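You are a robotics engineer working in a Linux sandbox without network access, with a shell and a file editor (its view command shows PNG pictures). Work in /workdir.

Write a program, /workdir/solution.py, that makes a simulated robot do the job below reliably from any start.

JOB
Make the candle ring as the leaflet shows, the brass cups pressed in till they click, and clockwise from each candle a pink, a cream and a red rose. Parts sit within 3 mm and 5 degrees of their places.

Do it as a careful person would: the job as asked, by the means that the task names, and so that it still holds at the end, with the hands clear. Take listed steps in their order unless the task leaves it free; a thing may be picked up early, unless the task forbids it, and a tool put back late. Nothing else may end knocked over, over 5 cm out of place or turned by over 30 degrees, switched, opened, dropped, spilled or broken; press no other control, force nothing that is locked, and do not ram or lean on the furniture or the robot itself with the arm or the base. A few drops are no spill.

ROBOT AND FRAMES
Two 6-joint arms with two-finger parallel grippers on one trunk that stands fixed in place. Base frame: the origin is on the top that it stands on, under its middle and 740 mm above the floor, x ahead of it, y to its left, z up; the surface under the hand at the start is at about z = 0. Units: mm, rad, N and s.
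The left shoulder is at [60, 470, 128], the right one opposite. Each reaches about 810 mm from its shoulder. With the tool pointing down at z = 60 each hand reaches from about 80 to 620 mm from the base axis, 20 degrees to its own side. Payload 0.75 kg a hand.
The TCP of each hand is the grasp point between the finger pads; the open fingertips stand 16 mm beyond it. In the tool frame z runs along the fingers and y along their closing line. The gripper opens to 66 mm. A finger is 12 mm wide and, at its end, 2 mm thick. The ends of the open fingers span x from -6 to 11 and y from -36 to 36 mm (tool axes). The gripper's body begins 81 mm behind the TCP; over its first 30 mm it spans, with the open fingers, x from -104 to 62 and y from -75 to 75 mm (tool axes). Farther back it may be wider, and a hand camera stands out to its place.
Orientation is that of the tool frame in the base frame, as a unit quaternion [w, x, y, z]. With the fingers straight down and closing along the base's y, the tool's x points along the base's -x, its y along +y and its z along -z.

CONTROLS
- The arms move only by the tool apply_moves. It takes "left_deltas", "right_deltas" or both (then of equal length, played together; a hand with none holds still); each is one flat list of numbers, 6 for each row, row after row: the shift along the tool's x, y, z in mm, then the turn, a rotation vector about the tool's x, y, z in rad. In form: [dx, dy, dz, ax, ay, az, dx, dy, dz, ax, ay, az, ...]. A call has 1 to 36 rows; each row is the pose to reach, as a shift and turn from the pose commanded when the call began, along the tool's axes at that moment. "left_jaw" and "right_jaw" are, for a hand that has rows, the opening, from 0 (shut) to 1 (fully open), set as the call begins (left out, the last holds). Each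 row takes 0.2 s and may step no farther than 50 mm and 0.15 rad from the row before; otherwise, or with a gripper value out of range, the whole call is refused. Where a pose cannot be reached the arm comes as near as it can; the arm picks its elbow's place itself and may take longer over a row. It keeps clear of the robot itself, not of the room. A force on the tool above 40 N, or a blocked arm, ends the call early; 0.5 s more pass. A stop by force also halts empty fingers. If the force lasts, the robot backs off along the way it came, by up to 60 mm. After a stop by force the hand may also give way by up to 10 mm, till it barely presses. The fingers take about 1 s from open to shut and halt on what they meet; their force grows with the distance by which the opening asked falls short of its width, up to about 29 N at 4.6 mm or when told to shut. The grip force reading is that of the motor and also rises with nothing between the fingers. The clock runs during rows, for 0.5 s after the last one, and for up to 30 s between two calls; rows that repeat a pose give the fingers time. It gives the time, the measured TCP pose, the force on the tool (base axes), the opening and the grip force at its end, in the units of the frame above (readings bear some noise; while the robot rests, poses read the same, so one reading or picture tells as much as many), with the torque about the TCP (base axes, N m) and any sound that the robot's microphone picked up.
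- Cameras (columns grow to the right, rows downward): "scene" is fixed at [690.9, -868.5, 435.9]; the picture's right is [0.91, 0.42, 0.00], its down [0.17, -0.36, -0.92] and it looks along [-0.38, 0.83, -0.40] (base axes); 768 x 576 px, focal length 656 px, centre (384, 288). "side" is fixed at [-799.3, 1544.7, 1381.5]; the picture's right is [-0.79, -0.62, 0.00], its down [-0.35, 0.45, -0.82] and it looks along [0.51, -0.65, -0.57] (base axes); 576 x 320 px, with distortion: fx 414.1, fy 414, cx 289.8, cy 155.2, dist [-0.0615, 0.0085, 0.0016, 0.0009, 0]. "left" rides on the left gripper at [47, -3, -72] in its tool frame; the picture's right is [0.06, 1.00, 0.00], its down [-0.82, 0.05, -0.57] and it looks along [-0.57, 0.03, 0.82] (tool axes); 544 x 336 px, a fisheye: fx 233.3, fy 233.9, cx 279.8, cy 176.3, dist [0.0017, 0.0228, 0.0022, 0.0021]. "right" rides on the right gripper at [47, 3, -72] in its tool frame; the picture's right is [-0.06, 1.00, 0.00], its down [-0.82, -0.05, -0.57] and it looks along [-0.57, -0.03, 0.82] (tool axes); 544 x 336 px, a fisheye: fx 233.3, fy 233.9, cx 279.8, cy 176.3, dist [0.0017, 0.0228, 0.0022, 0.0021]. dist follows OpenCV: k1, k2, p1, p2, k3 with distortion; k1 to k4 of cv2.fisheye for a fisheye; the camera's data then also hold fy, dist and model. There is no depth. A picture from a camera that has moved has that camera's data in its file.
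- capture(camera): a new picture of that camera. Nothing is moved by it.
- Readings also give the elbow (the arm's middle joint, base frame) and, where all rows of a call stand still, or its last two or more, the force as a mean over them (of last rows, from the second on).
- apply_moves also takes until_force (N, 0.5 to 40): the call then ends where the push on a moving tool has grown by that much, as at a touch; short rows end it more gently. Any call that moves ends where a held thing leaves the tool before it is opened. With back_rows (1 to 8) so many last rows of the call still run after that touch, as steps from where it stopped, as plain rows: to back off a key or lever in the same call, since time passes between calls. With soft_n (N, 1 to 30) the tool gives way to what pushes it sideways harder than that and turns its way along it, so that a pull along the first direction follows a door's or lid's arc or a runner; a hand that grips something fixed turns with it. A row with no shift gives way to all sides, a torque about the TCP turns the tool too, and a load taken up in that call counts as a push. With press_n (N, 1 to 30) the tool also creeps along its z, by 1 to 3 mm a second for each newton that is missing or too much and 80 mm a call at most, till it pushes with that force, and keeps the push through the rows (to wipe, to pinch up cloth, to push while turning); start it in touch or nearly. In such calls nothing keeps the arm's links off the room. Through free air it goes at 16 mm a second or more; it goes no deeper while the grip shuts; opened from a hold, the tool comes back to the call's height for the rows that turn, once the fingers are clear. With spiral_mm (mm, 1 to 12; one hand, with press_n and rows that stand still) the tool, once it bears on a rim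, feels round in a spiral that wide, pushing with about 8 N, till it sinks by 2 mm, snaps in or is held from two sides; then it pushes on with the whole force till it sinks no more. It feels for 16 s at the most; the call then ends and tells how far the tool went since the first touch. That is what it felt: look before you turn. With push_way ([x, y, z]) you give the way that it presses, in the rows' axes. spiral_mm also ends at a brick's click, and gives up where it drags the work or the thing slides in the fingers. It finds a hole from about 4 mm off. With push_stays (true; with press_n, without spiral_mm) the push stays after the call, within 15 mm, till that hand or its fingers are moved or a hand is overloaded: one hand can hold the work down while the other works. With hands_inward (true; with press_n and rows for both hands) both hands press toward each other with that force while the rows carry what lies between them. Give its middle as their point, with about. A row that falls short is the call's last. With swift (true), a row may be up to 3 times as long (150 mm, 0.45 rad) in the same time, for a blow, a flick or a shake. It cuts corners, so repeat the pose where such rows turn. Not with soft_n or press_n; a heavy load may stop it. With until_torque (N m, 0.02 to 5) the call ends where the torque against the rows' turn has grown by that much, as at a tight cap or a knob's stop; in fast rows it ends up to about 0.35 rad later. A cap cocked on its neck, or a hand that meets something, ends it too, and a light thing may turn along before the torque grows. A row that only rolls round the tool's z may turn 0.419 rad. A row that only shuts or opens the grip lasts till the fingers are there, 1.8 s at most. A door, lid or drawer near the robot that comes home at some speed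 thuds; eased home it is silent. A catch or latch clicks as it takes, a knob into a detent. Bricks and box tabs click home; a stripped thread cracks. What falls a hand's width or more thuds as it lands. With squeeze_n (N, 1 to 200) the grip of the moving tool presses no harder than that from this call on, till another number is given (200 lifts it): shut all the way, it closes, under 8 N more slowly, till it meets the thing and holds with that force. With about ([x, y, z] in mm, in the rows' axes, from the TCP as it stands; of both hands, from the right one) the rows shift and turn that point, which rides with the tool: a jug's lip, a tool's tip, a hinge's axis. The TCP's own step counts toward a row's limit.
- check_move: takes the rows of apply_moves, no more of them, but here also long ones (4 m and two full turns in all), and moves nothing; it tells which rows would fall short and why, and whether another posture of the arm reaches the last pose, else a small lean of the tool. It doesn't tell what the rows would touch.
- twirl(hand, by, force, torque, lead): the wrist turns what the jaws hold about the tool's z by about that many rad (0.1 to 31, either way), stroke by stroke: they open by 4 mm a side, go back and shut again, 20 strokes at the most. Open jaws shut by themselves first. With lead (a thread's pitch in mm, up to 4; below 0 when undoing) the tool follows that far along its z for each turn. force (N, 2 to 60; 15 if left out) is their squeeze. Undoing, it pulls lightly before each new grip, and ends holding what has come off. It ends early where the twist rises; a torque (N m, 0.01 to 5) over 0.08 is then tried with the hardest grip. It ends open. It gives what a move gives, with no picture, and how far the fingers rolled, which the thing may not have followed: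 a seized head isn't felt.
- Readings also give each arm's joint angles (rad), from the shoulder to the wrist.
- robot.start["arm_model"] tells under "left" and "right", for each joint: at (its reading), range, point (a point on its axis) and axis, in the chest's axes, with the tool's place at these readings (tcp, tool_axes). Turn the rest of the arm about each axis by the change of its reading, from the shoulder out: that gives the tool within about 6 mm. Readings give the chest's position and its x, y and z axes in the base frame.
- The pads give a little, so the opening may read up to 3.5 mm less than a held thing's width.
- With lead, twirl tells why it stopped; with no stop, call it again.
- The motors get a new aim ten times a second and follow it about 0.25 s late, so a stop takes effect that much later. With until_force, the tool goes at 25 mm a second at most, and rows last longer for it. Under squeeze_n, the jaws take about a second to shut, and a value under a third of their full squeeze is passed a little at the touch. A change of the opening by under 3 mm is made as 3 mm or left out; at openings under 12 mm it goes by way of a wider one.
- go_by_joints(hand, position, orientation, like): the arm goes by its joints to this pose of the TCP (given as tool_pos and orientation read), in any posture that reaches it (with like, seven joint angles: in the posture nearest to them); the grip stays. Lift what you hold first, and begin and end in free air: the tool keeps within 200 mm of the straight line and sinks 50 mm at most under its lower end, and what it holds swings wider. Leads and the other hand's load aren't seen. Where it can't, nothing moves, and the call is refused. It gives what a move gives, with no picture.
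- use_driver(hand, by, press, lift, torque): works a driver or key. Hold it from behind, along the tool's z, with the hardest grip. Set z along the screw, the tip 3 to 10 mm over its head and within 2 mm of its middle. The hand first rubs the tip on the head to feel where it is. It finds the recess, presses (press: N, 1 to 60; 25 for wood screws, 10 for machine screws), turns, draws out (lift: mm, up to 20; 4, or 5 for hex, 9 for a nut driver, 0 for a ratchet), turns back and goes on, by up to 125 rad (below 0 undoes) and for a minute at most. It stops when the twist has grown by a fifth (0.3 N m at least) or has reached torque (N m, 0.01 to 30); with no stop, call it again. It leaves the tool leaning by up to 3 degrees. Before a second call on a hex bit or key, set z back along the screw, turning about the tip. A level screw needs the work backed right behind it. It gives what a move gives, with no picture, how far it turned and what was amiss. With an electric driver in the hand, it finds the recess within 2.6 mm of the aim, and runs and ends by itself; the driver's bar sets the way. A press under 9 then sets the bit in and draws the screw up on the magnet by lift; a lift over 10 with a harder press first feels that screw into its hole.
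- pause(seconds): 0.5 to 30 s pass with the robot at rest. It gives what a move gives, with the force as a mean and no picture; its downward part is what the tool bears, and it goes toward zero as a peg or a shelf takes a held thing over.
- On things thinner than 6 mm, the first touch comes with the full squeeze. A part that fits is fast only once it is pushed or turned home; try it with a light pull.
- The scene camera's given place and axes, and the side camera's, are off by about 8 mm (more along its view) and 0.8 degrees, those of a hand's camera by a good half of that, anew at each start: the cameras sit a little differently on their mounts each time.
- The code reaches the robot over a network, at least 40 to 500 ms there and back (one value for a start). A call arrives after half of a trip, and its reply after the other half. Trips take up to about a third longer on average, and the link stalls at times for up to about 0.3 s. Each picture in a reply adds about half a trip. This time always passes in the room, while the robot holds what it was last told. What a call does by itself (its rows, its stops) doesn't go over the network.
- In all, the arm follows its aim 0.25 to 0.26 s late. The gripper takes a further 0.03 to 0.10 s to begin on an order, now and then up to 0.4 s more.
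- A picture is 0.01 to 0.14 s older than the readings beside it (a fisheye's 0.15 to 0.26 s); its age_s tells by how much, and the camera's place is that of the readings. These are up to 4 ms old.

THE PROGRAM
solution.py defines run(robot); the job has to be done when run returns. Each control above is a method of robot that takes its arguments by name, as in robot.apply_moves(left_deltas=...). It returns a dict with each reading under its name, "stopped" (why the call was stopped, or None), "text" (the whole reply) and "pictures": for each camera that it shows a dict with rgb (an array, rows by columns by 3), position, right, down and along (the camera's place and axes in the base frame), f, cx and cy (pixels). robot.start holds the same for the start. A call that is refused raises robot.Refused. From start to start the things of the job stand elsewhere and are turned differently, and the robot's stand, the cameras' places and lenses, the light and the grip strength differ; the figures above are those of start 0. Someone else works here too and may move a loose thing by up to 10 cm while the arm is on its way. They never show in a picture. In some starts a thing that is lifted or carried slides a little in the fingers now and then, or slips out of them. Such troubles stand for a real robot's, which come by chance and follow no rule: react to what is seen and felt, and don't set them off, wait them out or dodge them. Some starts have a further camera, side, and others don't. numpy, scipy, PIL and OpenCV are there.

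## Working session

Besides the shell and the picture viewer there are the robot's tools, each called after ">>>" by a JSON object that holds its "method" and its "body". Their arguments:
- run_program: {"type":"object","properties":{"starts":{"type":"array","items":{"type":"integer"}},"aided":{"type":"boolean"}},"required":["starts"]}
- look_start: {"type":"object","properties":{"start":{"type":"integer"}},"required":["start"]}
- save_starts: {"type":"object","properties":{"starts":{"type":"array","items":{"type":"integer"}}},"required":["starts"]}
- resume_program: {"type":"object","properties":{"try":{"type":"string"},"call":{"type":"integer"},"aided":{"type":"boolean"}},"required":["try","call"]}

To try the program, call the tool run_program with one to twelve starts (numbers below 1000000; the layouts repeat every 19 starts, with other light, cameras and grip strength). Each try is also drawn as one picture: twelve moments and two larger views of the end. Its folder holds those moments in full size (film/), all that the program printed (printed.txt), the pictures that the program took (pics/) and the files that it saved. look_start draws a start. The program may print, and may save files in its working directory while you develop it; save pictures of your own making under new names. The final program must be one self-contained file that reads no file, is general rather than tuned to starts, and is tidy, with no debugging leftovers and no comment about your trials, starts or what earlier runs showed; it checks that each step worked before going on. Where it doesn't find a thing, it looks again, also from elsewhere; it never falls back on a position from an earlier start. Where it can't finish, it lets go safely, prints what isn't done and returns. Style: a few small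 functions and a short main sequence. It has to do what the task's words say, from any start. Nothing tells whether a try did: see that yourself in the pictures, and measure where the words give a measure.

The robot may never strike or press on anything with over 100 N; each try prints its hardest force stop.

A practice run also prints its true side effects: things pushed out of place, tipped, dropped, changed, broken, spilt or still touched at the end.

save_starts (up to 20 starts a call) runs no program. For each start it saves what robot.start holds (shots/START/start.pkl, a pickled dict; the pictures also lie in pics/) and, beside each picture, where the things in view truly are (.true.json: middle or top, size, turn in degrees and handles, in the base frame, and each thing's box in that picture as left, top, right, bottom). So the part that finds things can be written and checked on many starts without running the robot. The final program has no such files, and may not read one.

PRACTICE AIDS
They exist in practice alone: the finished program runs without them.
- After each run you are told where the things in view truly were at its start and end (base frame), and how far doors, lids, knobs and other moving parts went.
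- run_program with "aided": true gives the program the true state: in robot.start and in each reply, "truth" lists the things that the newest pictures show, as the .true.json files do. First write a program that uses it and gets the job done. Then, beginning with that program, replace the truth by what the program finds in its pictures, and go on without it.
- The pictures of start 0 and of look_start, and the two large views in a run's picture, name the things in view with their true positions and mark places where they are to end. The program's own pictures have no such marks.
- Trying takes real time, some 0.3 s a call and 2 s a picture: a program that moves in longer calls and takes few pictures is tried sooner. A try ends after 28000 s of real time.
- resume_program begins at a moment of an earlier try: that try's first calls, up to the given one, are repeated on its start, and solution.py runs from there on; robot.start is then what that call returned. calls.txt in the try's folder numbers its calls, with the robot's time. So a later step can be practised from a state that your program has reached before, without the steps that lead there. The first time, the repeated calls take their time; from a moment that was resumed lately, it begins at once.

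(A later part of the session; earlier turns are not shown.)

```bash
cd /workdir/dev; cat m0_head.py m1_arm.py m2_ring.py
```

```text
from itertools import product

import cv2
import numpy as np
from scipy import ndimage
from scipy.optimize import least_squares
from scipy.signal import fftconvolve
from scipy.spatial.distance import cdist
from scipy.spatial.transform import Rotation

EX, EY, EZ = np.eye(3)
inv = np.linalg.inv
norm = np.linalg.norm


class Trouble(Exception):
    pass


class Record:
    def __init__(self, **fields):
        self.__dict__.update(fields)


def unit(v):
    return np.asarray(v, float) / norm(v)


def rot(v):
    return cv2.Rodrigues(np.asarray(v, float))[0]


def rotvec(R):
    return Rotation.from_matrix(R).as_rotvec()


def pose(R, p):
    T = np.eye(4)
    T[:3, :3], T[:3, 3] = R, p
    return T


def motion(d):
    return pose(rot(d[3:]), d[:3])


def delta(A, B):
    D = inv(A) @ B
    return np.r_[D[:3, 3], rotvec(D[:3, :3])]


def shifted(T, v):
    return pose(T[:3, :3], T[:3, 3] + v)


def drawn_back(T, distance):
    return shifted(T, -distance * T[:3, 2])


def carry(T, points):
    return np.asarray(points, float) @ T[:3, :3].T + T[:3, 3]


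def ramp(x, low, high):
    return np.clip((x - low) / (high - low), 0, 1)


def heading(angle):
    return np.stack([np.cos(angle), np.sin(angle), 0 * angle], -1)


def spot(x, y, turn=0.0):
    return pose(rot(EZ * turn), [x, y, 0])


def along(p, axis, up=EZ):
    """A frame at p with its z along the axis and its x as near to up as can be."""
    axis = unit(axis)
    x = unit(up - axis * (axis @ up) + np.cross(axis, EY) * 1e-6)
    return pose(np.c_[x, np.cross(axis, x), axis], p)


def tool(p, azimuth=0.0, tilt=0.0, roll=0.0):
    """Tool pose whose fingers lean by tilt toward azimuth, the camera under them."""
    return pose(rot(EZ * azimuth) @ rot(EY * (np.pi - tilt)) @ rot(EZ * roll), p)


SIDE = {"left": 1.0, "right": -1.0}
JOINT_LOW = np.array([-2.9, -1.7, 0.1, -2.9, 0.22, -2.9])
JOINT_HIGH = np.array([2.9, 1.17, 3.0, 2.9, 2.14, 2.9])
UPPER_ARM, FOREARM, HAND = np.array([59.55, 0.0, 300.0]), 300.0, 199.7


def shoulder(side):
    return np.array([60.0, 470.0 * SIDE[side], 128.0])


def chain(side, q):
    """Tool pose, joint axes and the points shoulder, elbow and wrist."""
    s = -SIDE[side]
    R1 = rot(EZ * s * q[0])
    R2 = R1 @ rot(EY * q[1])
    R3 = R2 @ rot(EY * q[2])
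    R4 = R3 @ rot(EZ * s * q[3])
    R5 = R4 @ rot(EY * q[4])
    R6 = R5 @ rot(EZ * s * q[5])
    elbow = shoulder(side) + R2 @ UPPER_ARM
    wrist = elbow + R3[:, 2] * FOREARM
    axes = np.array([s * EZ, R1[:, 1], R1[:, 1], s * R3[:, 2], R4[:, 1], s * R5[:, 2]])
    return pose(R6, wrist + R6[:, 2] * HAND), axes, np.array([shoulder(side), elbow, wrist])


def fk(side, q):
    return chain(side, q)[0]


def ik(side, T):
    s = -SIDE[side]
    w = T[:3, 3] - T[:3, 2] * HAND - shoulder(side)
    a, b, d = norm(UPPER_ARM), FOREARM, norm(w)
    yaw = np.arctan2(w[1], w[0])
    upper = np.arctan2(np.hypot(w[0], w[1]), w[2]) - np.arccos(np.clip((a * a + d * d - b * b) / (2 * a * d), -1, 1))
    fore = upper + np.pi - np.arccos(np.clip((a * a + b * b - d * d) / (2 * a * b), -1, 1))
    lean = upper - np.arctan2(UPPER_ARM[0], UPPER_ARM[2])
    M = (rot(EZ * yaw) @ rot(EY * fore)).T @ T[:3, :3]
    return np.array([s * yaw, lean, fore - lean, s * np.arctan2(M[1, 2], M[0, 2]),
                     np.arccos(np.clip(M[2, 2], -1, 1)), s * np.arctan2(M[2, 1], -M[2, 0])])


def within_limits(*joints):
    """Whether the arm can take all these postures, and go straight from one to another without a flip of the wrist."""
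    q = np.array(joints)
    return q[:, 2].min() > .45 and np.all(q > JOINT_LOW) and np.all(q < JOINT_HIGH) and np.ptp(q[:, 3]) < 1.2


# Hue, its leeway (both in degrees) and the least and greatest saturation, with the table as neutral.
COLOURS = {"rosy": (-27, 33, .17, 9), "cream": (76, 20, .06, .27), "brass": (76, 21, .19, 9), "green": (106, 12, .2, 9),
           "leaf": (137, 19, .14, 9), "wood": (52, 24, .07, .3)}


class View:
    """A hand camera's picture, with the camera's true pose T."""

    def __init__(self, picture):
        self.rgb = picture["rgb"]
        self.f = np.array([picture["f"], picture["fy"]])
        self.centre = np.array([picture["cx"], picture["cy"]])
        self.k = picture["dist"]
        U, _, V = np.linalg.svd(np.array([picture["right"], picture["down"], picture["along"]]).T)
        self.T = self.read = pose(U @ V, picture["position"])

    def bend(self, a):
        b = a * a
        return a * (1 + b * (self.k[0] + b * (self.k[1] + b * (self.k[2] + b * self.k[3]))))

    def pixels(self, points, T=None):
        T = self.T if T is None else T
        C = (points - T[:3, 3]) @ T[:3, :3]
        r = np.hypot(C[..., 0], C[..., 1]) + 1e-9
        return C[..., :2] * (self.bend(np.arctan2(r, C[..., 2])) / r)[..., None] * self.f + self.centre

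    def rays(self, uv):
        m = (np.asarray(uv, float) - self.centre) / self.f
        r = np.hypot(m[..., 0], m[..., 1]) + 1e-9
        angles = np.linspace(0, 1.6, 800)
        a = np.interp(r, self.bend(angles), angles)
        return np.concatenate([m * (np.sin(a) / r)[..., None], np.cos(a)[..., None]], -1) @ self.T[:3, :3].T

    def sample(self, image, points):
        uv = self.pixels(points.reshape(-1, 3)).astype(np.float32)
        rows = np.pad(uv, [(0, -len(uv) % 256), (0, 0)]).reshape(-1, 256, 2)
        values = cv2.remap(image, rows, None, cv2.INTER_LINEAR).reshape(rows.size // 2, -1)
        return values[:len(uv)].reshape(points.shape[:-1] + image.shape[2:])

    def maps(self, *names):
        """How much each pixel shows each of the named things, from 0 to 1."""
        tint, level = self.arm.tint, float(self.arm.level)
        r, g, b = cv2.split(np.minimum(self.rgb / tint, 255 / tint.max()).astype(np.float32) / level)
        strength, hue = cv2.cartToPolar((r - g) / (r + g + 1 / 16), (g - b) / (g + b + 1 / 16), angleInDegrees=True)
        return np.dstack([self.map(name, g, b, np.maximum(r, g), hue, strength) for name in names]).astype(np.float32)

    def map(self, name, *planes):
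        g, b, light, hue, strength = planes
        if name == "light":
            return 2.5 * np.log(light + .2)
        if name == "wax":
            return 6 * np.log(g + b + .4)
        if name == "plain":
            return ramp(strength, .14, .08)
        if name == "stem":
            return cv2.morphologyEx(self.map("green", *planes), cv2.MORPH_TOPHAT, np.ones((17, 17)))
        if name == "white":
            return np.clip(28 * (b - g) / (g + b + .005), -1, 1) * ramp(strength, .12, .08) * ramp(light, .35, .5)
        if name == "scene":
            return np.maximum(ramp(light, .25, .33), ramp(strength, .12, .2)) * (1 - self.arm.fingers * (self.gap > 62))
        if name == "clear":
            return self.map("scene", *planes) * (1 - cv2.dilate(self.map("green", *planes) - self.map("stem", *planes), np.ones((3, 3))))
        if name.startswith("not "):
            return 1 - self.map(name[4:], *planes)
        middle, leeway, low, high = COLOURS[name]
        return (ramp(abs((hue - middle + 180) % 360 - 180), leeway + 5, leeway - 5)
                * ramp(strength, low * .65, low * 1.35) * ramp(strength, high * 1.15, high * .85))


def grid(centre, half, step, z):
    a = np.arange(-half, half + step / 2, step)
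    X, Y = np.meshgrid(centre[0] + a, centre[1] - a)
    return np.stack([X, Y, np.full_like(X, z)], -1)


ERROR_SPREAD = np.r_[np.radians([.5, .5, .5, 3.5, 2, 3]), np.radians([.05, .08, .2, .15]),
                     4, 4, 7, np.radians([.4, .4, .4]), 5, 2, 1, np.radians([.25, .25, .25])]
STIFFNESS = np.array([100, 250, 300, 125, 125, 100])
JOINT_SETS = np.array(list(np.ndindex(*[2] * 6)))


def gravity_load(side, q):
    """Torque of the arm's weight on the shoulder, elbow, forearm and wrist joints, in N m."""
    T, axes, (base, elbow, wrist) = chain(side, q)
    hand, fore = carry(T, [-12, 0, -110]), (elbow + wrist) / 2
    levers = [.8 * .7 * (elbow - base) + .75 * (fore - base) + .7 * (hand - base),
              .75 * (fore - elbow) + .7 * (hand - elbow), .7 * (hand - wrist), .7 * (hand - wrist)]
    return np.array([.00981 * (a[1] * d[0] - a[0] * d[1]) for a, d in zip(axes[1:5], levers)])


class Arm:
    """One arm, commanded in true poses."""

    def __init__(self, link, side):
        self.link, self.side = link, side
        self.error = np.zeros(len(ERROR_SPREAD))
        self.held = None
        self.aim = self.reading()
        self.mount = inv(self.aim) @ View(link.last["pictures"][side]).read

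    def reading(self):
        w, x, y, z = self.link.last[self.side + "_orientation"]
        return pose(Rotation.from_quat([x, y, z, w]).as_matrix(), self.link.last[self.side + "_tool_pos"])

    def joints(self):
        """The joint angles, taken from the finer reading of the pose unless the wrist has tipped over."""
        read = np.delete(self.link.last[self.side + "_joint angles"], 2)
        return ik(self.side, self.reading()) if read[4] > .08 else read

    def gap(self):
        return self.link.last[self.side + "_finger_gap"]

    def stand(self, error):
        centre = pose(np.eye(3), shoulder(self.side))
        return centre @ motion(error[16:22]) @ inv(centre)

    def bent(self, load, error):
        return error[:6] + np.r_[0, error[6:10] * load, 0]

    def true_pose(self, q):
        return self.stand(self.error) @ fk(self.side, q + self.bent(gravity_load(self.side, q), self.error))

    def joints_for(self, T):
        q = ik(self.side, inv(self.stand(self.error)) @ T)
        return q - self.bent(gravity_load(self.side, q), self.error)

    def here(self):
        return self.true_pose(self.joints())

    def jacobian(self, q, point):
        T, axes, (base, elbow, wrist) = chain(self.side, q)
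        return np.c_[np.cross(axes, carry(T, point) - [base, base, elbow, wrist, wrist, wrist]), axes].T

    def poses(self, view, error):
        """Where the tool and the camera were when the picture was taken, given the arm's errors."""
        T = self.stand(error) @ fk(self.side, view.q + self.bent(view.load, error))
        return T, T @ self.mount @ motion(error[10:16])

    def locate(self, view):
        view.tool, view.T = self.poses(view, self.error)

    def look(self):
        self.link.call("pause", seconds=.8)
        view = View(self.link.call("capture", camera=self.side)["pictures"][self.side])
        view.arm, view.gap = self, self.gap()
        view.q = ik(self.side, view.read @ inv(self.mount))
        view.load = gravity_load(self.side, view.q)
        self.locate(view)
        return view

    def sync(self):
        """Give the arm an absolute aim, so that the commanded pose is known exactly."""
        self.aim = self.reading()
        x, y, z, w = Rotation.from_matrix(self.aim[:3, :3]).as_quat()
        self.link.call("go_by_joints", hand=self.side, position=self.aim[:3, 3].tolist(), orientation=[w, x, y, z],
                       like=self.link.last[self.side + "_joint angles"])

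    def send(self, aims, jaw=None, **options):
        """Play joint aims as rows, split where a step would be too long."""
        rows = []
        for q in aims:
            A, B = rows[-1] if rows else self.aim, fk(self.side, q)
            d = delta(A, B)
            n = int(max(norm(d[:3]) / 48, norm(d[3:]) / .145)) + 1
            rows += [A @ motion(d * k / n) for k in range(1, n + 1)]
        if jaw is not None:
            options[self.side + "_jaw"] = float(np.clip(jaw / 66, 0, 1))
        for k in range(0, len(rows), 36):
            part = rows[k:k + 36]
            options[self.side + "_deltas"] = np.concatenate([delta(self.aim, T) for T in part]).tolist()
            reply = self.link.call("apply_moves", **options)
            self.aim = part[-1]
            if reply["stopped"] or "out of reach" in reply["text"]:
                self.sync()
            if reply["stopped"]:
                self.held = None if "left the tool" in reply["stopped"] else self.held
                raise Trouble(f"the {self.side} arm stopped: {reply['stopped']}")

    def aim_for(self, q, way):
        """The aim that holds the joints at q against sag and, moving the given way, friction."""
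        load = gravity_load(self.side, q)
        sag = np.array([0, 4 + 3 * load[0], 5, 8 * load[2], 2 + 8 * load[3], 0]) / 1000
        band = np.array([2.5, 8.5 + 1.7 * abs(load[0]), 7.5, 3, 3.5, 3]) / 1000
        return q - sag + way * band

    def follow(self, path, extra=0, **options):
        """Run along a joint path and come to rest at its end."""
        ways = np.clip(np.diff(path, axis=0, prepend=[self.joints()]) / 3e-4, -1, 1)
        aims = [self.aim_for(q, way) + extra for q, way in zip(path, ways)]
        self.send([*aims, aims[-1], self.aim_for(path[-1], np.zeros(6))], **options)

    def settle(self, T, point=(0, 0, 0), within=1.0, upright=.4, tries=6):
        """Correct till a point that rides with the tool is where the pose T would put it."""
        weights, trim = np.array([1, 1, upright, 35, 35, 35]), np.zeros((2, 6))
        for _ in range(tries):
            q, now = self.joints(), self.here()
            miss = np.r_[carry(T, point) - carry(now, point), now[:3, :3] @ delta(now, T)[3:]] * weights
            if _ > 4: note("   settle", miss / weights * [1, 1, 1, 57, 57, 57])
            if norm(miss) < within:
                break
            J = self.jacobian(q, point) * weights[:, None]
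            steps = [np.linalg.solve((J * used).T @ (J * used) + 64 * np.eye(6), (J * used).T @ miss) for used in JOINT_SETS]
            step = min(steps, key=lambda s: norm(miss - J @ s) ** 2 + norm(J * (s != 0) * .0015) ** 2)
            if not step.any():
                break
            ways = np.array([step < 0, step > 0])
            self.follow([q + step], extra=(trim * ways).sum(0))
            trim += .7 * ways * np.clip(q + step - self.joints(), -.004, .004)

    def push_down(self, T, point, force):
        """Aim at the pose T, and beyond it by as much as the soft joints yield under this force."""
        q = self.joints_for(T)
        torque = self.jacobian(q, point)[2] * -force / 1000
        aim, now = self.aim_for(q, np.clip(torque * 5, -1, 1)) + torque / STIFFNESS, ik(self.side, self.aim)
        self.send([now + (aim - now) * share for share in (.25, .5, .75, 1, 1, 1)])

    def swing(self, *stops, **options):
        """Go by the joints through the given joint positions."""
        path = [self.joints()]
        for a, b in zip([path[0], *stops], stops):
            n = int(max(np.abs(b - a).max() / .13, norm((fk(self.side, a) - fk(self.side, b))[:3, 3]) / 40)) + 2
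            path += [a + (b - a) * (1 - np.cos(np.pi * k / n)) / 2 for k in range(1, n + 1)]
        self.follow(path[1:], **options)

    def grip(self, gap, **options):
        """Set the jaw and wait till the fingers have stopped."""
        for _ in range(4):
            before = self.gap()
            self.link.call("apply_moves", **{self.side + "_deltas": [0.0] * 6, self.side + "_jaw": gap / 66}, **options)
            if abs(self.gap() - gap) < 1.5 or abs(self.gap() - before) < 1:
                break
        return self.gap()

    def line(self, *stops, step=25):
        """Go in straight lines through the given poses."""
        path = []
        for A, B in zip([self.here(), *stops], stops):
            d = delta(A, B)
            n = int(max(norm(d[:3]) / step, norm(d[3:]) / .1)) + 1
            path += [self.joints_for(A @ motion(d * k / n)) for k in range(1, n + 1)]
        self.follow(path)

    def back_off(self, distance):
        """Draw the hand back along its fingers, as far as the joints allow."""
        for far in range(distance, 0, -8):
            if within_limits(self.joints_for(T := drawn_back(self.here(), far))):
                return self.line(T, step=15)


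class Link:
    """The robot, with its last readings kept."""

    def __init__(self, robot):
        self.robot, self.last, self.clicks = robot, robot.start, 0

    def call(self, name, **arguments):
        try:
            reply = getattr(self.robot, name)(**arguments)
        except self.robot.Refused as refusal:
            raise Trouble(f"refused: {refusal}")
        if "time" in reply:
            self.last = reply
            self.clicks += any("snap" in line or "click" in line for line in reply["text"].splitlines() if "heard" in line)
        return reply


HOLE_CIRCLE, RING_TOP = 95.0, 36.0


def hole_at(ring, k):
    """Hole k of a ring (x, y, turn), counted clockwise from a cup's hole."""
    a = ring[2] - np.asarray(k) * np.pi / 6
    return np.stack([ring[0] + HOLE_CIRCLE * np.cos(a), ring[1] + HOLE_CIRCLE * np.sin(a), RING_TOP + 0 * a], -1)


def mossness(rgb):
    r, g, b = np.moveaxis(rgb.astype(np.float32), -1, 0)
    return ramp((g - b) / (g + b + 12), .2, .4) * ramp((g - r) / (g + r + 12), 0, .05)


def annulus(inner, outer):
    n = int(outer) + 1
    d = np.hypot(*np.mgrid[-n:n + 1, -n:n + 1])
    kernel = ((d >= inner) & (d <= outer)).astype(np.float32)
    return kernel / kernel.sum()


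def spots_in_moss(view, centre, half):
    points = grid(centre, half, 1.0, RING_TOP)
    moss = view.sample(mossness(view.rgb), points)
    score = cv2.filter2D(moss, -1, annulus(10, 14)) - cv2.filter2D(moss, -1, annulus(0, 7))
    return points[(score > .6) & (score == ndimage.maximum_filter(score, 15))]


def rim_centre(view, p):
    """Middle of the hole's rim near p, or None."""
    green = view.rgb[..., 1].astype(np.float32) - view.rgb[..., 2]
    a = np.arange(40) * np.pi / 20
    spokes, radii = np.c_[np.cos(a), np.sin(a), 0 * a], np.arange(4.5, 11.3, .1)
    terms = np.c_[spokes[:, :2], np.ones(40), np.cos(2 * a), np.sin(2 * a)]
    for _ in range(3):
        S = view.sample(green, p + spokes[:, None] * radii[None, :, None])
        low, ends = np.median(S[:, :10]), S[:, -14:].mean(1)
        contrast = np.median(ends) - low
        seen = ends > low + .45 * contrast
        if contrast < 10 or seen.sum() < 20:
            return None
        edge = radii[0] + .1 * (1 - ramp(S, low + .25 * contrast, low + .75 * contrast)).sum(1)
        weight = seen * 1.0
        for _ in range(4):
            fit = np.linalg.lstsq(terms * weight[:, None], edge * weight, rcond=None)[0]
            miss = edge - terms @ fit
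            weight = seen / np.sqrt(1 + (miss / .3) ** 2)
        p = p + [fit[0], fit[1], 0]
    return p if (seen & (abs(miss) < .6)).sum() >= 32 and 6.5 < fit[2] < 9.5 else None


def sight_empty_ring(view):
    """Rough ring pose and the hole middles that one picture shows."""
    holes = [rim_centre(view, p) for p in spots_in_moss(view, (350, 0), 300)]
    holes = np.array([p for p in holes if p is not None])
    if len(holes) < 5:
        return None
    fit = least_squares(lambda c: norm(holes[:, :2] - c, axis=1) - HOLE_CIRCLE, holes[:, :2].mean(0), loss="cauchy", f_scale=3)
    holes = holes[abs(fit.fun) < 9]
    rim = holes[:, None] + np.array([[6, 0, 0], [0, 6, 0], [-6, 0, 0], [0, -6, 0]])
    dark = view.sample(view.rgb, rim)[..., 0].mean(1) < 1.1 * view.sample(view.rgb, 2 * rim - holes[:, None])[..., 0].mean(1)
    if len(holes) < 5 or not dark.any():
        return None
    angles = np.arctan2(*(holes[:, :2] - fit.x).T[::-1])
    return np.r_[fit.x, np.angle(np.exp(3j * angles[dark]).sum()) / 3], holes


def find_empty_ring(views):
    """The ring's rough pose and the marks (view, hole, where it shows) of its holes."""
    sights = [(view, *found) for view in views if (found := sight_empty_ring(view))]
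    if min(sum(view.arm.side == side for view, _, _ in sights) for side in SIDE) < 4:
        raise Trouble("the ring is not to be seen")
    ring = np.median([rough for _, rough, _ in sights], axis=0)
    ring[2] = np.angle(sum(np.exp(3j * rough[2]) for _, rough, _ in sights)) / 3
    marks = []
    for view, rough, holes in sights:
        rough[2] += np.round((ring[2] - rough[2]) * 1.5 / np.pi) * np.pi / 1.5
        marks += [(view, norm(p - hole_at(rough, np.arange(12)), axis=1).argmin(), p) for p in holes]
    return ring, marks


def adjust(arms, doubt, ring, marks):
    """Fit the ring's pose and both arms' errors, known with the covariance doubt, to the marks.

    Gives the new pose, errors and covariance, and by how many mm each mark is missed.
    """
    views = list(dict.fromkeys(view for view, _, _ in marks))
    holes = [np.array([hole for seen, hole, _ in marks if seen is view]) for view in views]
    pixels = np.array([view.pixels(p) for view, _, p in marks])
    scale = np.array([[norm(view.T[:3, 3] - p) / view.f[0]] for view, _, p in marks])
    noise = np.hypot(.3 * scale, [[.25 if hole % 4 else .5] for _, hole, _ in marks])
    known, leeway = np.array([arm.error for arm in arms]), np.linalg.cholesky(doubt)

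    def unpack(x):
        return ring + x[:3] * [8, 8, .08], known + (leeway @ x[3:]).reshape(2, -1) * ERROR_SPREAD

    def misses(x):
        where, errors = unpack(x)
        cameras = [view.arm.poses(view, errors[arms.index(view.arm)])[1] for view in views]
        return (np.concatenate([view.pixels(hole_at(where, k), T) for view, k, T in zip(views, holes, cameras)]) - pixels) * scale

    def costs(x):
        off = (misses(x) / noise).ravel()
        return np.r_[off / (1 + off ** 2 / 4) ** .25, x]

    fit = least_squares(costs, np.zeros(3 + known.size), method="lm")
    return *unpack(fit.x), leeway @ inv(fit.jac.T @ fit.jac)[3:, 3:] @ leeway.T, norm(misses(fit.x), axis=1)
```

```bash
cd /workdir/dev; cat m3_fit.py m3z_kinds.py m4_room.py m5_see.py
```

```text
def turned(*profile):
    """Surface points of a body of revolution about z, from (z, radius) pairs."""
    return np.concatenate([heading(np.arange(32) * np.pi / 16) * r + EZ * z for z, r in profile])


def piece(colour, points, rough=0, since=-np.inf):
    """Something that pictures show of a part: how rough its outline is, and from which z on that counts."""
    return Record(colour=colour, points=points, rough=rough, since=since)


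def outline(eye, points, spacing=1.5):
    """Points along the outline of a convex body seen from eye, and their outward normals."""
    d = points - eye
    w = unit(d.mean(0))
    u = unit(np.cross(w, [.3, .5, .1]))
    flat = d @ np.c_[u, np.cross(w, u)] * (norm(d.mean(0)) / (d @ w))[:, None]
    a = cv2.convexHull(flat.astype(np.float32), returnPoints=False)[:, 0]
    b = np.roll(a, -1)
    ends = np.r_[0, np.cumsum(norm(flat[b] - flat[a], axis=1))]
    at = np.interp(np.arange(0, ends[-1], spacing), ends, np.arange(len(ends)))
    a, b = a[at.astype(int)], b[at.astype(int)]
    normals = np.cross(d[b], d[a])
    return points[a] + (points[b] - points[a]) * (at % 1)[:, None], normals / (norm(normals, axis=1)[:, None] + 1e-9)


def silhouette(eye, bodies):
    """The outline of one or more convex bodies, without the stretches that another of them covers."""
    outlines = [outline(eye, points) for points in bodies.reshape(-1, *bodies.shape[-2:])]
    X, N = map(np.concatenate, zip(*outlines))
    free = np.all([((X + N - eye) @ normals.T).max(1) > 0 for _, normals in outlines], axis=0)
    return X[free], N[free]


def find_edges(view, maps, points, normals, reach, wax):
    """Along each normal: where the first map falls, how clearly, and whether the second lets it be seen.

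    Wax may be lighter or darker than what lies behind it, but it has no colour.
    """
    step = max(.25, reach / 16)
    width = max(3, int(max(1.5, norm(points[0] - view.T[:3, 3]) / 130) / step))
    s = np.arange(-int(reach / step) - width, int(reach / step) + width + 1) * step
    values, seen, _ = np.moveaxis(view.sample(maps, points[:, None] + normals[:, None] * s[None, :, None]), -1, 0).copy()
    fall = cv2.filter2D(values, -1, np.r_[np.ones(width), 0, -np.ones(width)][None] / width)
    seen = cv2.erode(seen, np.ones((1, 2 * width + 1)))
    if wax:
        fall = abs(fall) * view.sample(maps, points - 5 * normals)[:, 2:]
    fall, s = (seen * fall)[:, width:-width], s[width:-width]
    best = (fall * np.exp(-(s / reach) ** 2)).argmax(1)
    near = (abs(s - s[best][:, None]) < width * step) * np.maximum(fall, 0) ** 2
    return (near * s).sum(1) / (near.sum(1) + 1e-9), ramp(fall.max(1), .2, .6), seen[:, seen.shape[1] // 2]


def fit_outline(views, pieces, T, spread, reaches=(8, 5, 3, 2, 1.5, 1.5)):
    """Move a body's pose T till its outlines lie on the pictures' edges; spread is how far it may be off.

    Also gives, for each picture and piece, the share of the outline that agrees and the share that is in sight.
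    """
    start, count = T, len(views) * len(pieces)
    hold = np.diag(np.r_[spread, [.04] * count] ** -2.0)
    maps = {(view, name): view.maps(name, "clear" if name == "stem" else "scene", "plain") for view in views for name in {p.colour for p in pieces}}
    for reach in reaches:
        marks = []
        for swell, (view, p) in zip(np.eye(count), product(views, pieces)):
            X, N = silhouette(view.T[:3, 3], carry(T, p.points))
            edges = find_edges(view, maps[view, p.colour], X, N, reach + p.rough, p.colour == "wax")
            x, n = carry(inv(T), X), N @ T[:3, :3]
            marks.append(np.c_[n, np.cross(x, n), np.outer(((x - x.mean(0)) * n).sum(1), swell), np.transpose(edges),
                               np.hypot(p.rough, norm(X - view.T[:3, 3], axis=1) / 400)][x[:, 2] > p.since])
        J, (shift, clear, seen, noise) = np.concatenate(marks)[:, :-4], np.concatenate(marks)[:, -4:].T
        step = np.zeros(6 + count)
        for _ in range(6):
            weight = clear / noise ** 2 / 8 / (1 + ((shift - J @ step) / (noise + reach / 6)) ** 2) ** 2
            step = np.linalg.solve((J.T * weight) @ J + hold, (J.T * weight) @ shift + hold[:, :6] @ delta(T, start))
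        T = T @ motion(step[:6])
    agree = clear * (abs(shift - J @ step) < np.minimum(2.5 * noise, 3))
    shares = [part.sum(0) / max(len(part), 1) for part in np.split(np.c_[agree, seen], np.cumsum([len(m) for m in marks])[:-1])]
    return T, *np.transpose(shares).reshape(2, len(views), -1)


# A part's frame has its origin in the middle of the body's base; its z points down when the part is in place.
# pieces: what the pictures show of it. bulk: cylinders (from, to, radius) round it.
# play: how far it may be from where it was seen lying, along and about its axes.
# hold: how far behind the base it is gripped. pads: where that point may lie in the fingers.
# stem: where, before the base, the other hand holds it while the grip is changed.
# skews: how far the closing line may be turned from square. rests: pitches at which it may be laid down.
# way_in: stations (height over the entry, ahead, shift, lean) that lead a close fit in edge first.
# entry, release, seat: the base's height over the ring where it starts to go in, is let go and comes to rest.
def rose(name, colour, step):
    head = turned((-40, 15), (-30, 18), (-16, 19), (-8, 16), (-3, 11), (0, 5))
    return Record(name=name + " rose", colour=colour, step=step, length=42, radius=20.5, spike=42,
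                  pieces=[piece(colour, head, 1.5), piece("stem", turned((8, 3), (41, 2.4), (42, 1.7)))],
                  bulk=[(-42, -9, 20.5), (-9, 0, 13), (0, 42, 3)], play=[6, 6, 6, .2, .2, .1],
                  skews=(0, .5, -.5, .9, -.9), rests=(1.85, 1.57, 2.3),
                  hold=22, pads=(4, 10), squeeze=6, stem=24, way_in=STRAIGHT, entry=42, release=25, seat=16)


STRAIGHT = [(3, 0, 0, 0), (-10, 0, 0, 0)]
OVER_CUP = [(9, 1.2, 4, .35), (2, 1.2, 4, .35), (1.5, 1.2, -1.5, .35), (-1, 1.2, -2, .3), (-3.5, 1.2, -1.5, .2), (-7, 1.2, -.7, .1), (-11, .6, 0, 0)]
INTO_CUP = [(6, .5, -2.2, .25), (0, .5, -2.2, .25), (-2.5, .5, 0, .25), (-4.5, .5, 1, .2), (-7.5, .5, .7, .1), (-11, 0, 0, 0)]
LEAF = [[34, -1, -4.8], [27.7, -4.2, -4.6], [21, -4.4, -4.3], [16, -2, -4], [16, 3, -3.7], [17.9, 9.8, -3.4], [25.9, 11.3, -3.7], [30.4, 6.4, -4.2]]
WALL = np.array([[r * np.cos(a), r * np.sin(a), z] for a, r, z in product((0, np.pi / 8), (14.2, 16.7), (0, -16))])
RED, CREAM, PINK = rose("red", "rosy", 3), rose("cream", "cream", 2), rose("pink", "rosy", 1)
CUP = Record(name="cup", colour="brass", step=0, length=28, radius=13, spike=22,
             pieces=[piece("brass", turned((-28, 13.5), (-26.5, 13.6), (0, 13))), piece("brass", turned((0, 3.5), (18, 3.5), (22, 2)))],
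             bulk=[(-28, 0, 13), (0, 22, 4)], play=[6, 6, 6, .2, .2, .1],
             skews=(0,), rests=(1.57, 1.87, 2.2),
             hold=17, pads=(7, 10, 12.5), squeeze=200, stem=14, way_in=STRAIGHT, entry=22, release=6, seat=0)
COLLAR = Record(name="collar", colour="leaf", step=0, length=16, radius=16.5, spike=0,
                pieces=[piece("leaf", np.array([body @ rot(EZ * k * np.pi / 4) for body in (LEAF, WALL, WALL @ rot(EZ * np.pi / 8)) for k in range(8)]), .4)],
                bulk=[(-16, 0, 16.5), (-6, -2, 34)], play=[6, 6, 3, .04, .04, .1],
                skews=(0,), rests=np.pi + np.array([0, .3, -.3, .6, -.6]),
                hold=13, pads=(11,), squeeze=16, stem=None, way_in=OVER_CUP, entry=28, release=4, seat=0)
CANDLE = Record(name="candle", colour="wax", step=0, length=110, radius=10, spike=0,
                pieces=[piece("wax", turned((-110, 1.5), (-100, 10), (0, 10)), since=z) for z in (-111, -1)],
                bulk=[(-110, 25, 10)], play=[4, 4, .3, .01, .01, .01],
                skews=(0,), rests=(np.pi, 1.57),
                hold=75, pads=(4,), squeeze=12, stem=-15, way_in=INTO_CUP, entry=28, release=8, seat=5)
STEPS = [(kind, hole + kind.step) for kind in (CUP, COLLAR, RED, CREAM, PINK, CANDLE) for hole in (0, 4, 8)]


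def solid(T, low, high, radius=0, half=(0, 0), hollow=0):
    """A box, cylinder or ring that reaches from low to high along the z of T."""
    return inv(T @ motion([0, 0, (low + high) / 2, 0, 0, 0])), (*half, (high - low) / 2, hollow, radius)


def hand_balls(gap):
    """The gripper as balls (x, y, z, radius) in the tool frame."""
    balls = []
    for z, wide, thick in [(15, 4.5, 1), (11, 5, 2), (6, 5.5, 3.5), (0, 7, 5), (-10, 10, 7.5), (-22, 13, 10), (-40, 15, 14), (-58, 10, 15)]:
        balls += [(2.5 + x * wide, s * (gap / 2 + thick), z, thick) for x in (-1, 0, 1) for s in (-1, 1)]
    balls += [(2, y, -84, 22) for y in range(-60, 61, 20)]
    balls += [(x, y, z, 24) for x, z in [(-68, -122), (-98, -112), (-88, -140), (-30, -112)] for y in (-9, 9)]
    return np.array(balls + [(52, 0, -82, 16), (33, 0, -90, 16), (-8, 0, -120, 33), (0, 0, -160, 40), (0, 0, -200, 42)], float)


def arm_balls(arm, joints, gap, load=None):
    """Balls round the hand, its load and the arm's links, for each set of joint angles."""
    hand, t = hand_balls(gap), np.linspace(0, 1, 8)[1:-1, None]
    for low, high, radius in load.kind.bulk if load else ():
        hand = np.r_[hand, [(*carry(load.T, EZ * z), radius) for z in np.arange(low, high, 14) + min(7, (high - low) / 2)]]
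    balls = []
    for q in joints:
        _, _, (base, elbow, wrist) = chain(arm.side, q)
        links = np.r_[base + (elbow - base) * t[3:], [elbow], elbow + (wrist - elbow) * t]
        balls.append(np.r_[np.c_[carry(arm.true_pose(q), hand[:, :3]), hand[:, 3]], np.c_[links, np.full(len(links), 38)]])
    return np.array(balls)


class Room:
    """What an arm keeps clear of: solids, and with poses the other arm too, where it is and at those poses."""

    def __init__(self, solids, other=None, poses=None):
        self.frames, self.sizes = map(np.array, zip(*solids))
        self.balls = np.array([[0, 0, -999, 0]])
        if poses is not None:
            joints = [other.joints(), *map(other.joints_for, poses)]
            self.balls = np.concatenate(arm_balls(other, joints, other.gap(), other.held))

    def distance(self, points):
        flat = points.reshape(-1, 3)
        x, y, z = abs(self.frames[:, :3, :3] @ flat.T + self.frames[:, :3, 3:]).swapaxes(0, 1)
        hx, hy, hz, hollow, radius = self.sizes.T[..., None]
        across, up = abs(np.hypot(np.maximum(x - hx, 0), np.maximum(y - hy, 0)) - hollow) - radius, z - hz
        solids = np.where((across > 0) & (up > 0), np.hypot(across, up), np.maximum(across, up)).min(0)
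        return np.minimum(solids, (cdist(flat, self.balls[:, :3]) - self.balls[:, 3]).min(1)).reshape(points.shape[:-1])

    def clearance(self, arm, joints, gap, load=None):
        balls = arm_balls(arm, joints, gap, load)
        return self.distance(balls[..., :3]) - balls[..., 3]

    def choose(self, arm, options):
        """The best option (poses, gap, worth, enough) in reach; its clearance counts up to enough."""
        best = Record(merit=-np.inf, room=-np.inf, strain=0)
        for option in sorted(options, key=lambda option: -option.worth - option.enough):
            if option.worth + option.enough <= best.merit:
                break
            if within_limits(ik(arm.side, option.poses[0])) and within_limits(*(joints := [*map(arm.joints_for, option.poses)])):
                option.arm, option.room = arm, min(self.clearance(arm, joints, option.gap).min(), option.enough)
                option.strain = 15 * max(.75 - min(q[2] for q in joints), 0)
                option.merit = option.worth - option.strain + option.room + 2 * min(option.room - 2, 0)
                best = max(best, option, key=lambda option: option.merit)
        return best

    def travel(self, arm, T, jaw=None):
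        """Go to the pose T by a way that touches nothing."""
        start, end = arm.joints(), arm.joints_for(T)
        gap = max(arm.gap(), jaw or 0)
        ends = self.clearance(arm, [start, end], gap, arm.held)
        best, random = (-np.inf, None), np.random.default_rng(0)
        for k in range(300):
            lift = np.array([0, -1, .3, 0, 0, 0]) * (.1 + k % 80 * .008)
            vias = [start + (end - start) * s + lift + random.normal(size=6) * (k % 120) * .004 for s in [(), (.5,), (0, 1), (0,), (1,)][k % 5]]
            stops = [*(np.clip(via, JOINT_LOW, JOINT_HIGH) for via in vias), end]
            path = np.concatenate([np.linspace(a, b, int(abs(b - a).max() / .06) + 3) for a, b in zip([start, *stops], stops)])
            wanted = np.minimum(*(room + 20 * norm(path - q, axis=1)[:, None] for room, q in zip(ends, (start, end)))) - 2
            spare = (self.clearance(arm, path, gap, arm.held) - np.minimum(wanted, 18)).min()
            best = max(best, (spare, stops), key=lambda way: way[0])
            if best[0] >= -k / 30:
                break
        if k > 30: note("   travel", arm.side, ends.min(1), k, best[0])
        if best[0] < -15:
            raise Trouble(f"no free way for the {arm.side} arm")
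        arm.swing(*best[1], jaw=jaw)
        if norm(delta(T, arm.here())[:3]) > 30:
            raise Trouble(f"the {arm.side} arm fell short")


def balance(arm, views):
    """Learn a camera's colour cast and exposure from the table, and where its open fingers stand."""
    pictures = np.array([view.rgb for view in views if view.arm is arm])
    table = pictures[:, :200:4, 60:480:4].reshape(-1, 3).astype(float)
    fair = table[(table.min(1) > 50) & (table.max(1) < 250)]
    arm.tint, arm.level = np.median(fair / fair[:, 1:2], axis=0), np.percentile(table[:, 1], 75)
    arm.trust = .25 if arm.level > 250 else 1.0
    dark = np.sort(pictures[..., 1], axis=0)[-2] < .7 * arm.level
    arm.fingers = cv2.dilate(dark.astype(np.float32), np.ones((5, 5)))


def vote(views, names, points, hidden_by=None):
    """For each name and point, the share of the views that show that thing there."""
    flat = points.reshape(-1, 3)
    sums = np.zeros((len(flat), len(names) + 1), np.float32)
    for view in views:
        distance = cdist(flat, view.T[None, :3, 3])
        seen = view.maps("scene") * (view.maps("not " + hidden_by) if hidden_by else 1) * view.arm.trust
        image, near = np.dstack([view.maps(*names) * seen, seen]), np.flatnonzero(distance < 560)
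        for first in range(0, len(near), 50000):
            some = near[first:first + 50000]
            sums[some] += view.sample(image, flat[some]) * ramp(distance[some], 620, 200) ** 2
    return (sums[:, :-1] / (sums[:, -1:] + .1)).T.reshape(len(names), *points.shape[:-1])


def lattice(low, high, step):
    return np.stack(np.meshgrid(*[np.arange(a, b + 1e-3, step, np.float32) for a, b in zip(low, high)], indexing="ij"), -1)


def ball_mean(volume, step, inner, outer):
    n = int(outer / step)
    d = norm(lattice([-n] * 3, [n] * 3, 1), axis=-1) * step
    kernel = ((d >= inner) & (d <= outer)).astype(np.float32)
    return fftconvolve(np.pad(volume, n, "edge"), kernel / kernel.sum(), "valid")


def peaks(score, least, apart):
    found = np.argwhere((score > least) & (score == ndimage.maximum_filter(score, apart)))
    return sorted(map(tuple, found), key=lambda at: -score[at])


def best_views(views, p, count=6):
    """The nearest pictures that show the point."""
    def worth(view):
        return view.sample(view.maps("scene"), p + turned((0, 25))).mean() * view.arm.trust / norm(view.T[:3, 3] - p)

    near = sorted(views, key=lambda view: norm(view.T[:3, 3] - p))[:24]
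    return sorted(near, key=worth, reverse=True)[:count]


def fit_part(views, kind, guesses, spread):
    """The best of the guessed poses, fitted to the pictures, with how well it agrees."""
    parts = []
    for guess in guesses:
        T, agree, seen = fit_outline(views, kind.pieces, guess, spread)
        sunk = -min(carry(T, p.points)[..., 2].min() for p in kind.pieces)
        score = (agree.sum(0) / (seen.sum(0) + .3)).mean() - .05 * max(sunk - 3, 0)
        parts.append(Record(kind=kind, T=T, score=score - .15 * (T[2, 2] > .8) - .02 * len(parts),
                            agree=agree.sum(1) / (seen.sum(1) + .1), shown=agree[:, 0] / (seen[:, 0] + .1)))
        if parts[-1].score > .7:
            break
    return max(parts, key=lambda part: part.score)


def spike_directions(views, kind, centre):
    """The likeliest ways in which the stem or spike stands out from a part's body."""
    colour = "brass" if kind is CUP else "green"
    thin = vote(views, [colour], lattice(centre - 66, centre + 66, 3), kind.colour if kind.colour != colour else None)[0] ** 2
    thin = ndimage.gaussian_filter(thin, .7) - ndimage.gaussian_filter(thin, 2.5)
    up = np.linspace(-1, 1, 1500)
    ways = heading(np.arange(1500) * 2.39996) * np.sqrt(1 - up ** 2)[:, None] + EZ * up[:, None]
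    line = ways[:, None] * (kind.length / 2 + np.linspace(.15, .9, 10) * kind.spike)[:, None]
    score = ndimage.map_coordinates(thin, (line.T + 66) / 3, order=1).mean(0) * (1 - .6 * np.maximum(up, 0)) + .03 * (up < -.99)
    score[line[:, -1, 2] + centre[2] < -2] = -1
    for _ in range(3):
        way = ways[score.argmax()]
        score[ways @ way > .85] = -1
        yield way


def kind_by_colour(views, centre):
    r, g, b = sum(view.sample(view.rgb, centre + turned((-5, 8), (5, 8))).mean(0) / view.arm.tint for view in views)
    return RED if r > 3 * g else PINK if b > g else CUP if b < .6 * g else CREAM


def find_spiked(views, kinds, points, volume):
    """Roses or cups: round blobs of their colour, each with its stem or spike."""
    size, z = max(kinds[0].radius, 15), points[..., 2]
    blob = (ball_mean(volume, 5, 0, size - 3) - ball_mean(volume, 5, size + 3, size + 10)) * (z > kinds[0].radius - 4) * (z < 80)
    for at in peaks(blob, .25, 7)[:12]:
        centre = points[at]
        near = best_views(views, centre)
        if (kind := kind_by_colour(near, centre)) in kinds:
            guesses = (along(centre + way * kind.length / 2, way) for way in spike_directions(near, kind, centre))
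            part = fit_part(near, kind, guesses, [8, 8, 8, .3, .3, .01])
            part.score += blob[at]
            yield part


def find_collars(views, points, volume):
    kernel = np.pad(annulus(3.4, 5.4), 3) - np.pad(annulus(0, 2), 6) / 2 - annulus(7.4, 8.5) / 2
    score = ndimage.convolve(volume, kernel[..., None], mode="nearest") * (points[..., 2] >= 0) * (points[..., 2] < 75)
    for at in peaks(score, .3, 11)[:6]:
        near, a = best_views(views, points[at]), np.arange(96) * np.pi / 48
        tips = vote(near, ["leaf"], points[at] + np.array([[[27]], [[29]], [[31]]]) * heading(a))[0]
        turn = np.angle((tips * np.exp(8j * a)).sum()) / 8
        guesses = [along(points[at] + up * EZ * -4, -up * EZ, heading(turn + up * .07)) for up in (1, -1)]
        part = fit_part(near, COLLAR, guesses, [6, 6, 6, .1, .1, .1])
        part.score += score[at]
        yield part


def find_candles(views, block, known):
    """Candles that stand in the block, or where they were left."""
    points = carry(block, lattice((-BLOCK[0], -BLOCK[1], BLOCK[2]), BLOCK, 1.0)[:, :, 0])
    wood = vote(views, ["wood"], points)[0]
    score = cv2.filter2D(wood, -1, np.pad(annulus(0, 9), 7) * -1 + annulus(12, 16))
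    for at in peaks(score, .25, 41)[:3]:
        foot = points[at] * [1, 1, 0] + EZ * 6
        part = fit_part(best_views(views, points[at], 8), CANDLE, [along(foot, -EZ)], CANDLE.play)
        part.score += score[at]
        yield part
    for part in known:
        if part.kind is CANDLE:
            yield fit_part(best_views(views, middle(part), 8), CANDLE, [part.T], CANDLE.play)


def middle(part):
    return carry(part.T, [0, 0, -part.kind.length / 2])


def find_parts(views, low, high, block, known=()):
    """All parts between two corners of the table, the surest first."""
    points = lattice((*low, -10), (*high, 100), 5)
    *spiked, leaf = vote(views, ["brass", "rosy", "cream", "leaf"], points)
    found = [part for kinds, volume in zip(([CUP], [RED, PINK], [CREAM]), spiked) for part in find_spiked(views, kinds, points, volume)]
    found += [*find_collars(views, points, leaf), *find_candles(views, block, known)]
    parts = []
    for part in sorted(found, key=lambda part: -part.score):
        if all(norm(middle(part) - middle(other)) > .8 * (part.kind.radius + other.kind.radius) for other in parts):
            parts.append(part)
    return parts


TABLE = np.array([(-70, -640), (700, 620)])
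RACK, BLOCK, LEAFLET = (100, 100, 25), (57, 97, 28), (20, 215, 4)


def find_plate(views, colour, size, leeway, beside=None):
    """Where a rectangle of this colour, half length, half width and height lies, turned by up to leeway degrees."""
    points = lattice((*TABLE[0], size[2]), (*TABLE[1], size[2]), 3)[:, :, 0]
    image = vote(views, [colour], points)[0] * (beside.distance(points) > 10 if beside else 1)
    n = int(np.hypot(*size[:2]) / 3) + 6
    offsets, best = lattice((-n, -n), (n, n), 1) * 3, (-1, None)
    for turn in np.radians(np.arange(-leeway, leeway, 1.5)):
        beyond = (abs(offsets @ rot(EZ * turn)[:2, :2]) - size[:2]).max(-1)
        inside, border = ramp(beyond, 1.5, -1.5), ramp(abs(beyond - 7), 8.5, 5.5)
        score = cv2.filter2D(image, -1, inside / inside.sum() - border / border.sum(), borderType=cv2.BORDER_REPLICATE)
        if score.max() > best[0]:
            best = score.max(), spot(*points.reshape(-1, 3)[score.argmax(), :2], turn)
    note("plate", colour, best[0])
    return best[1]
```

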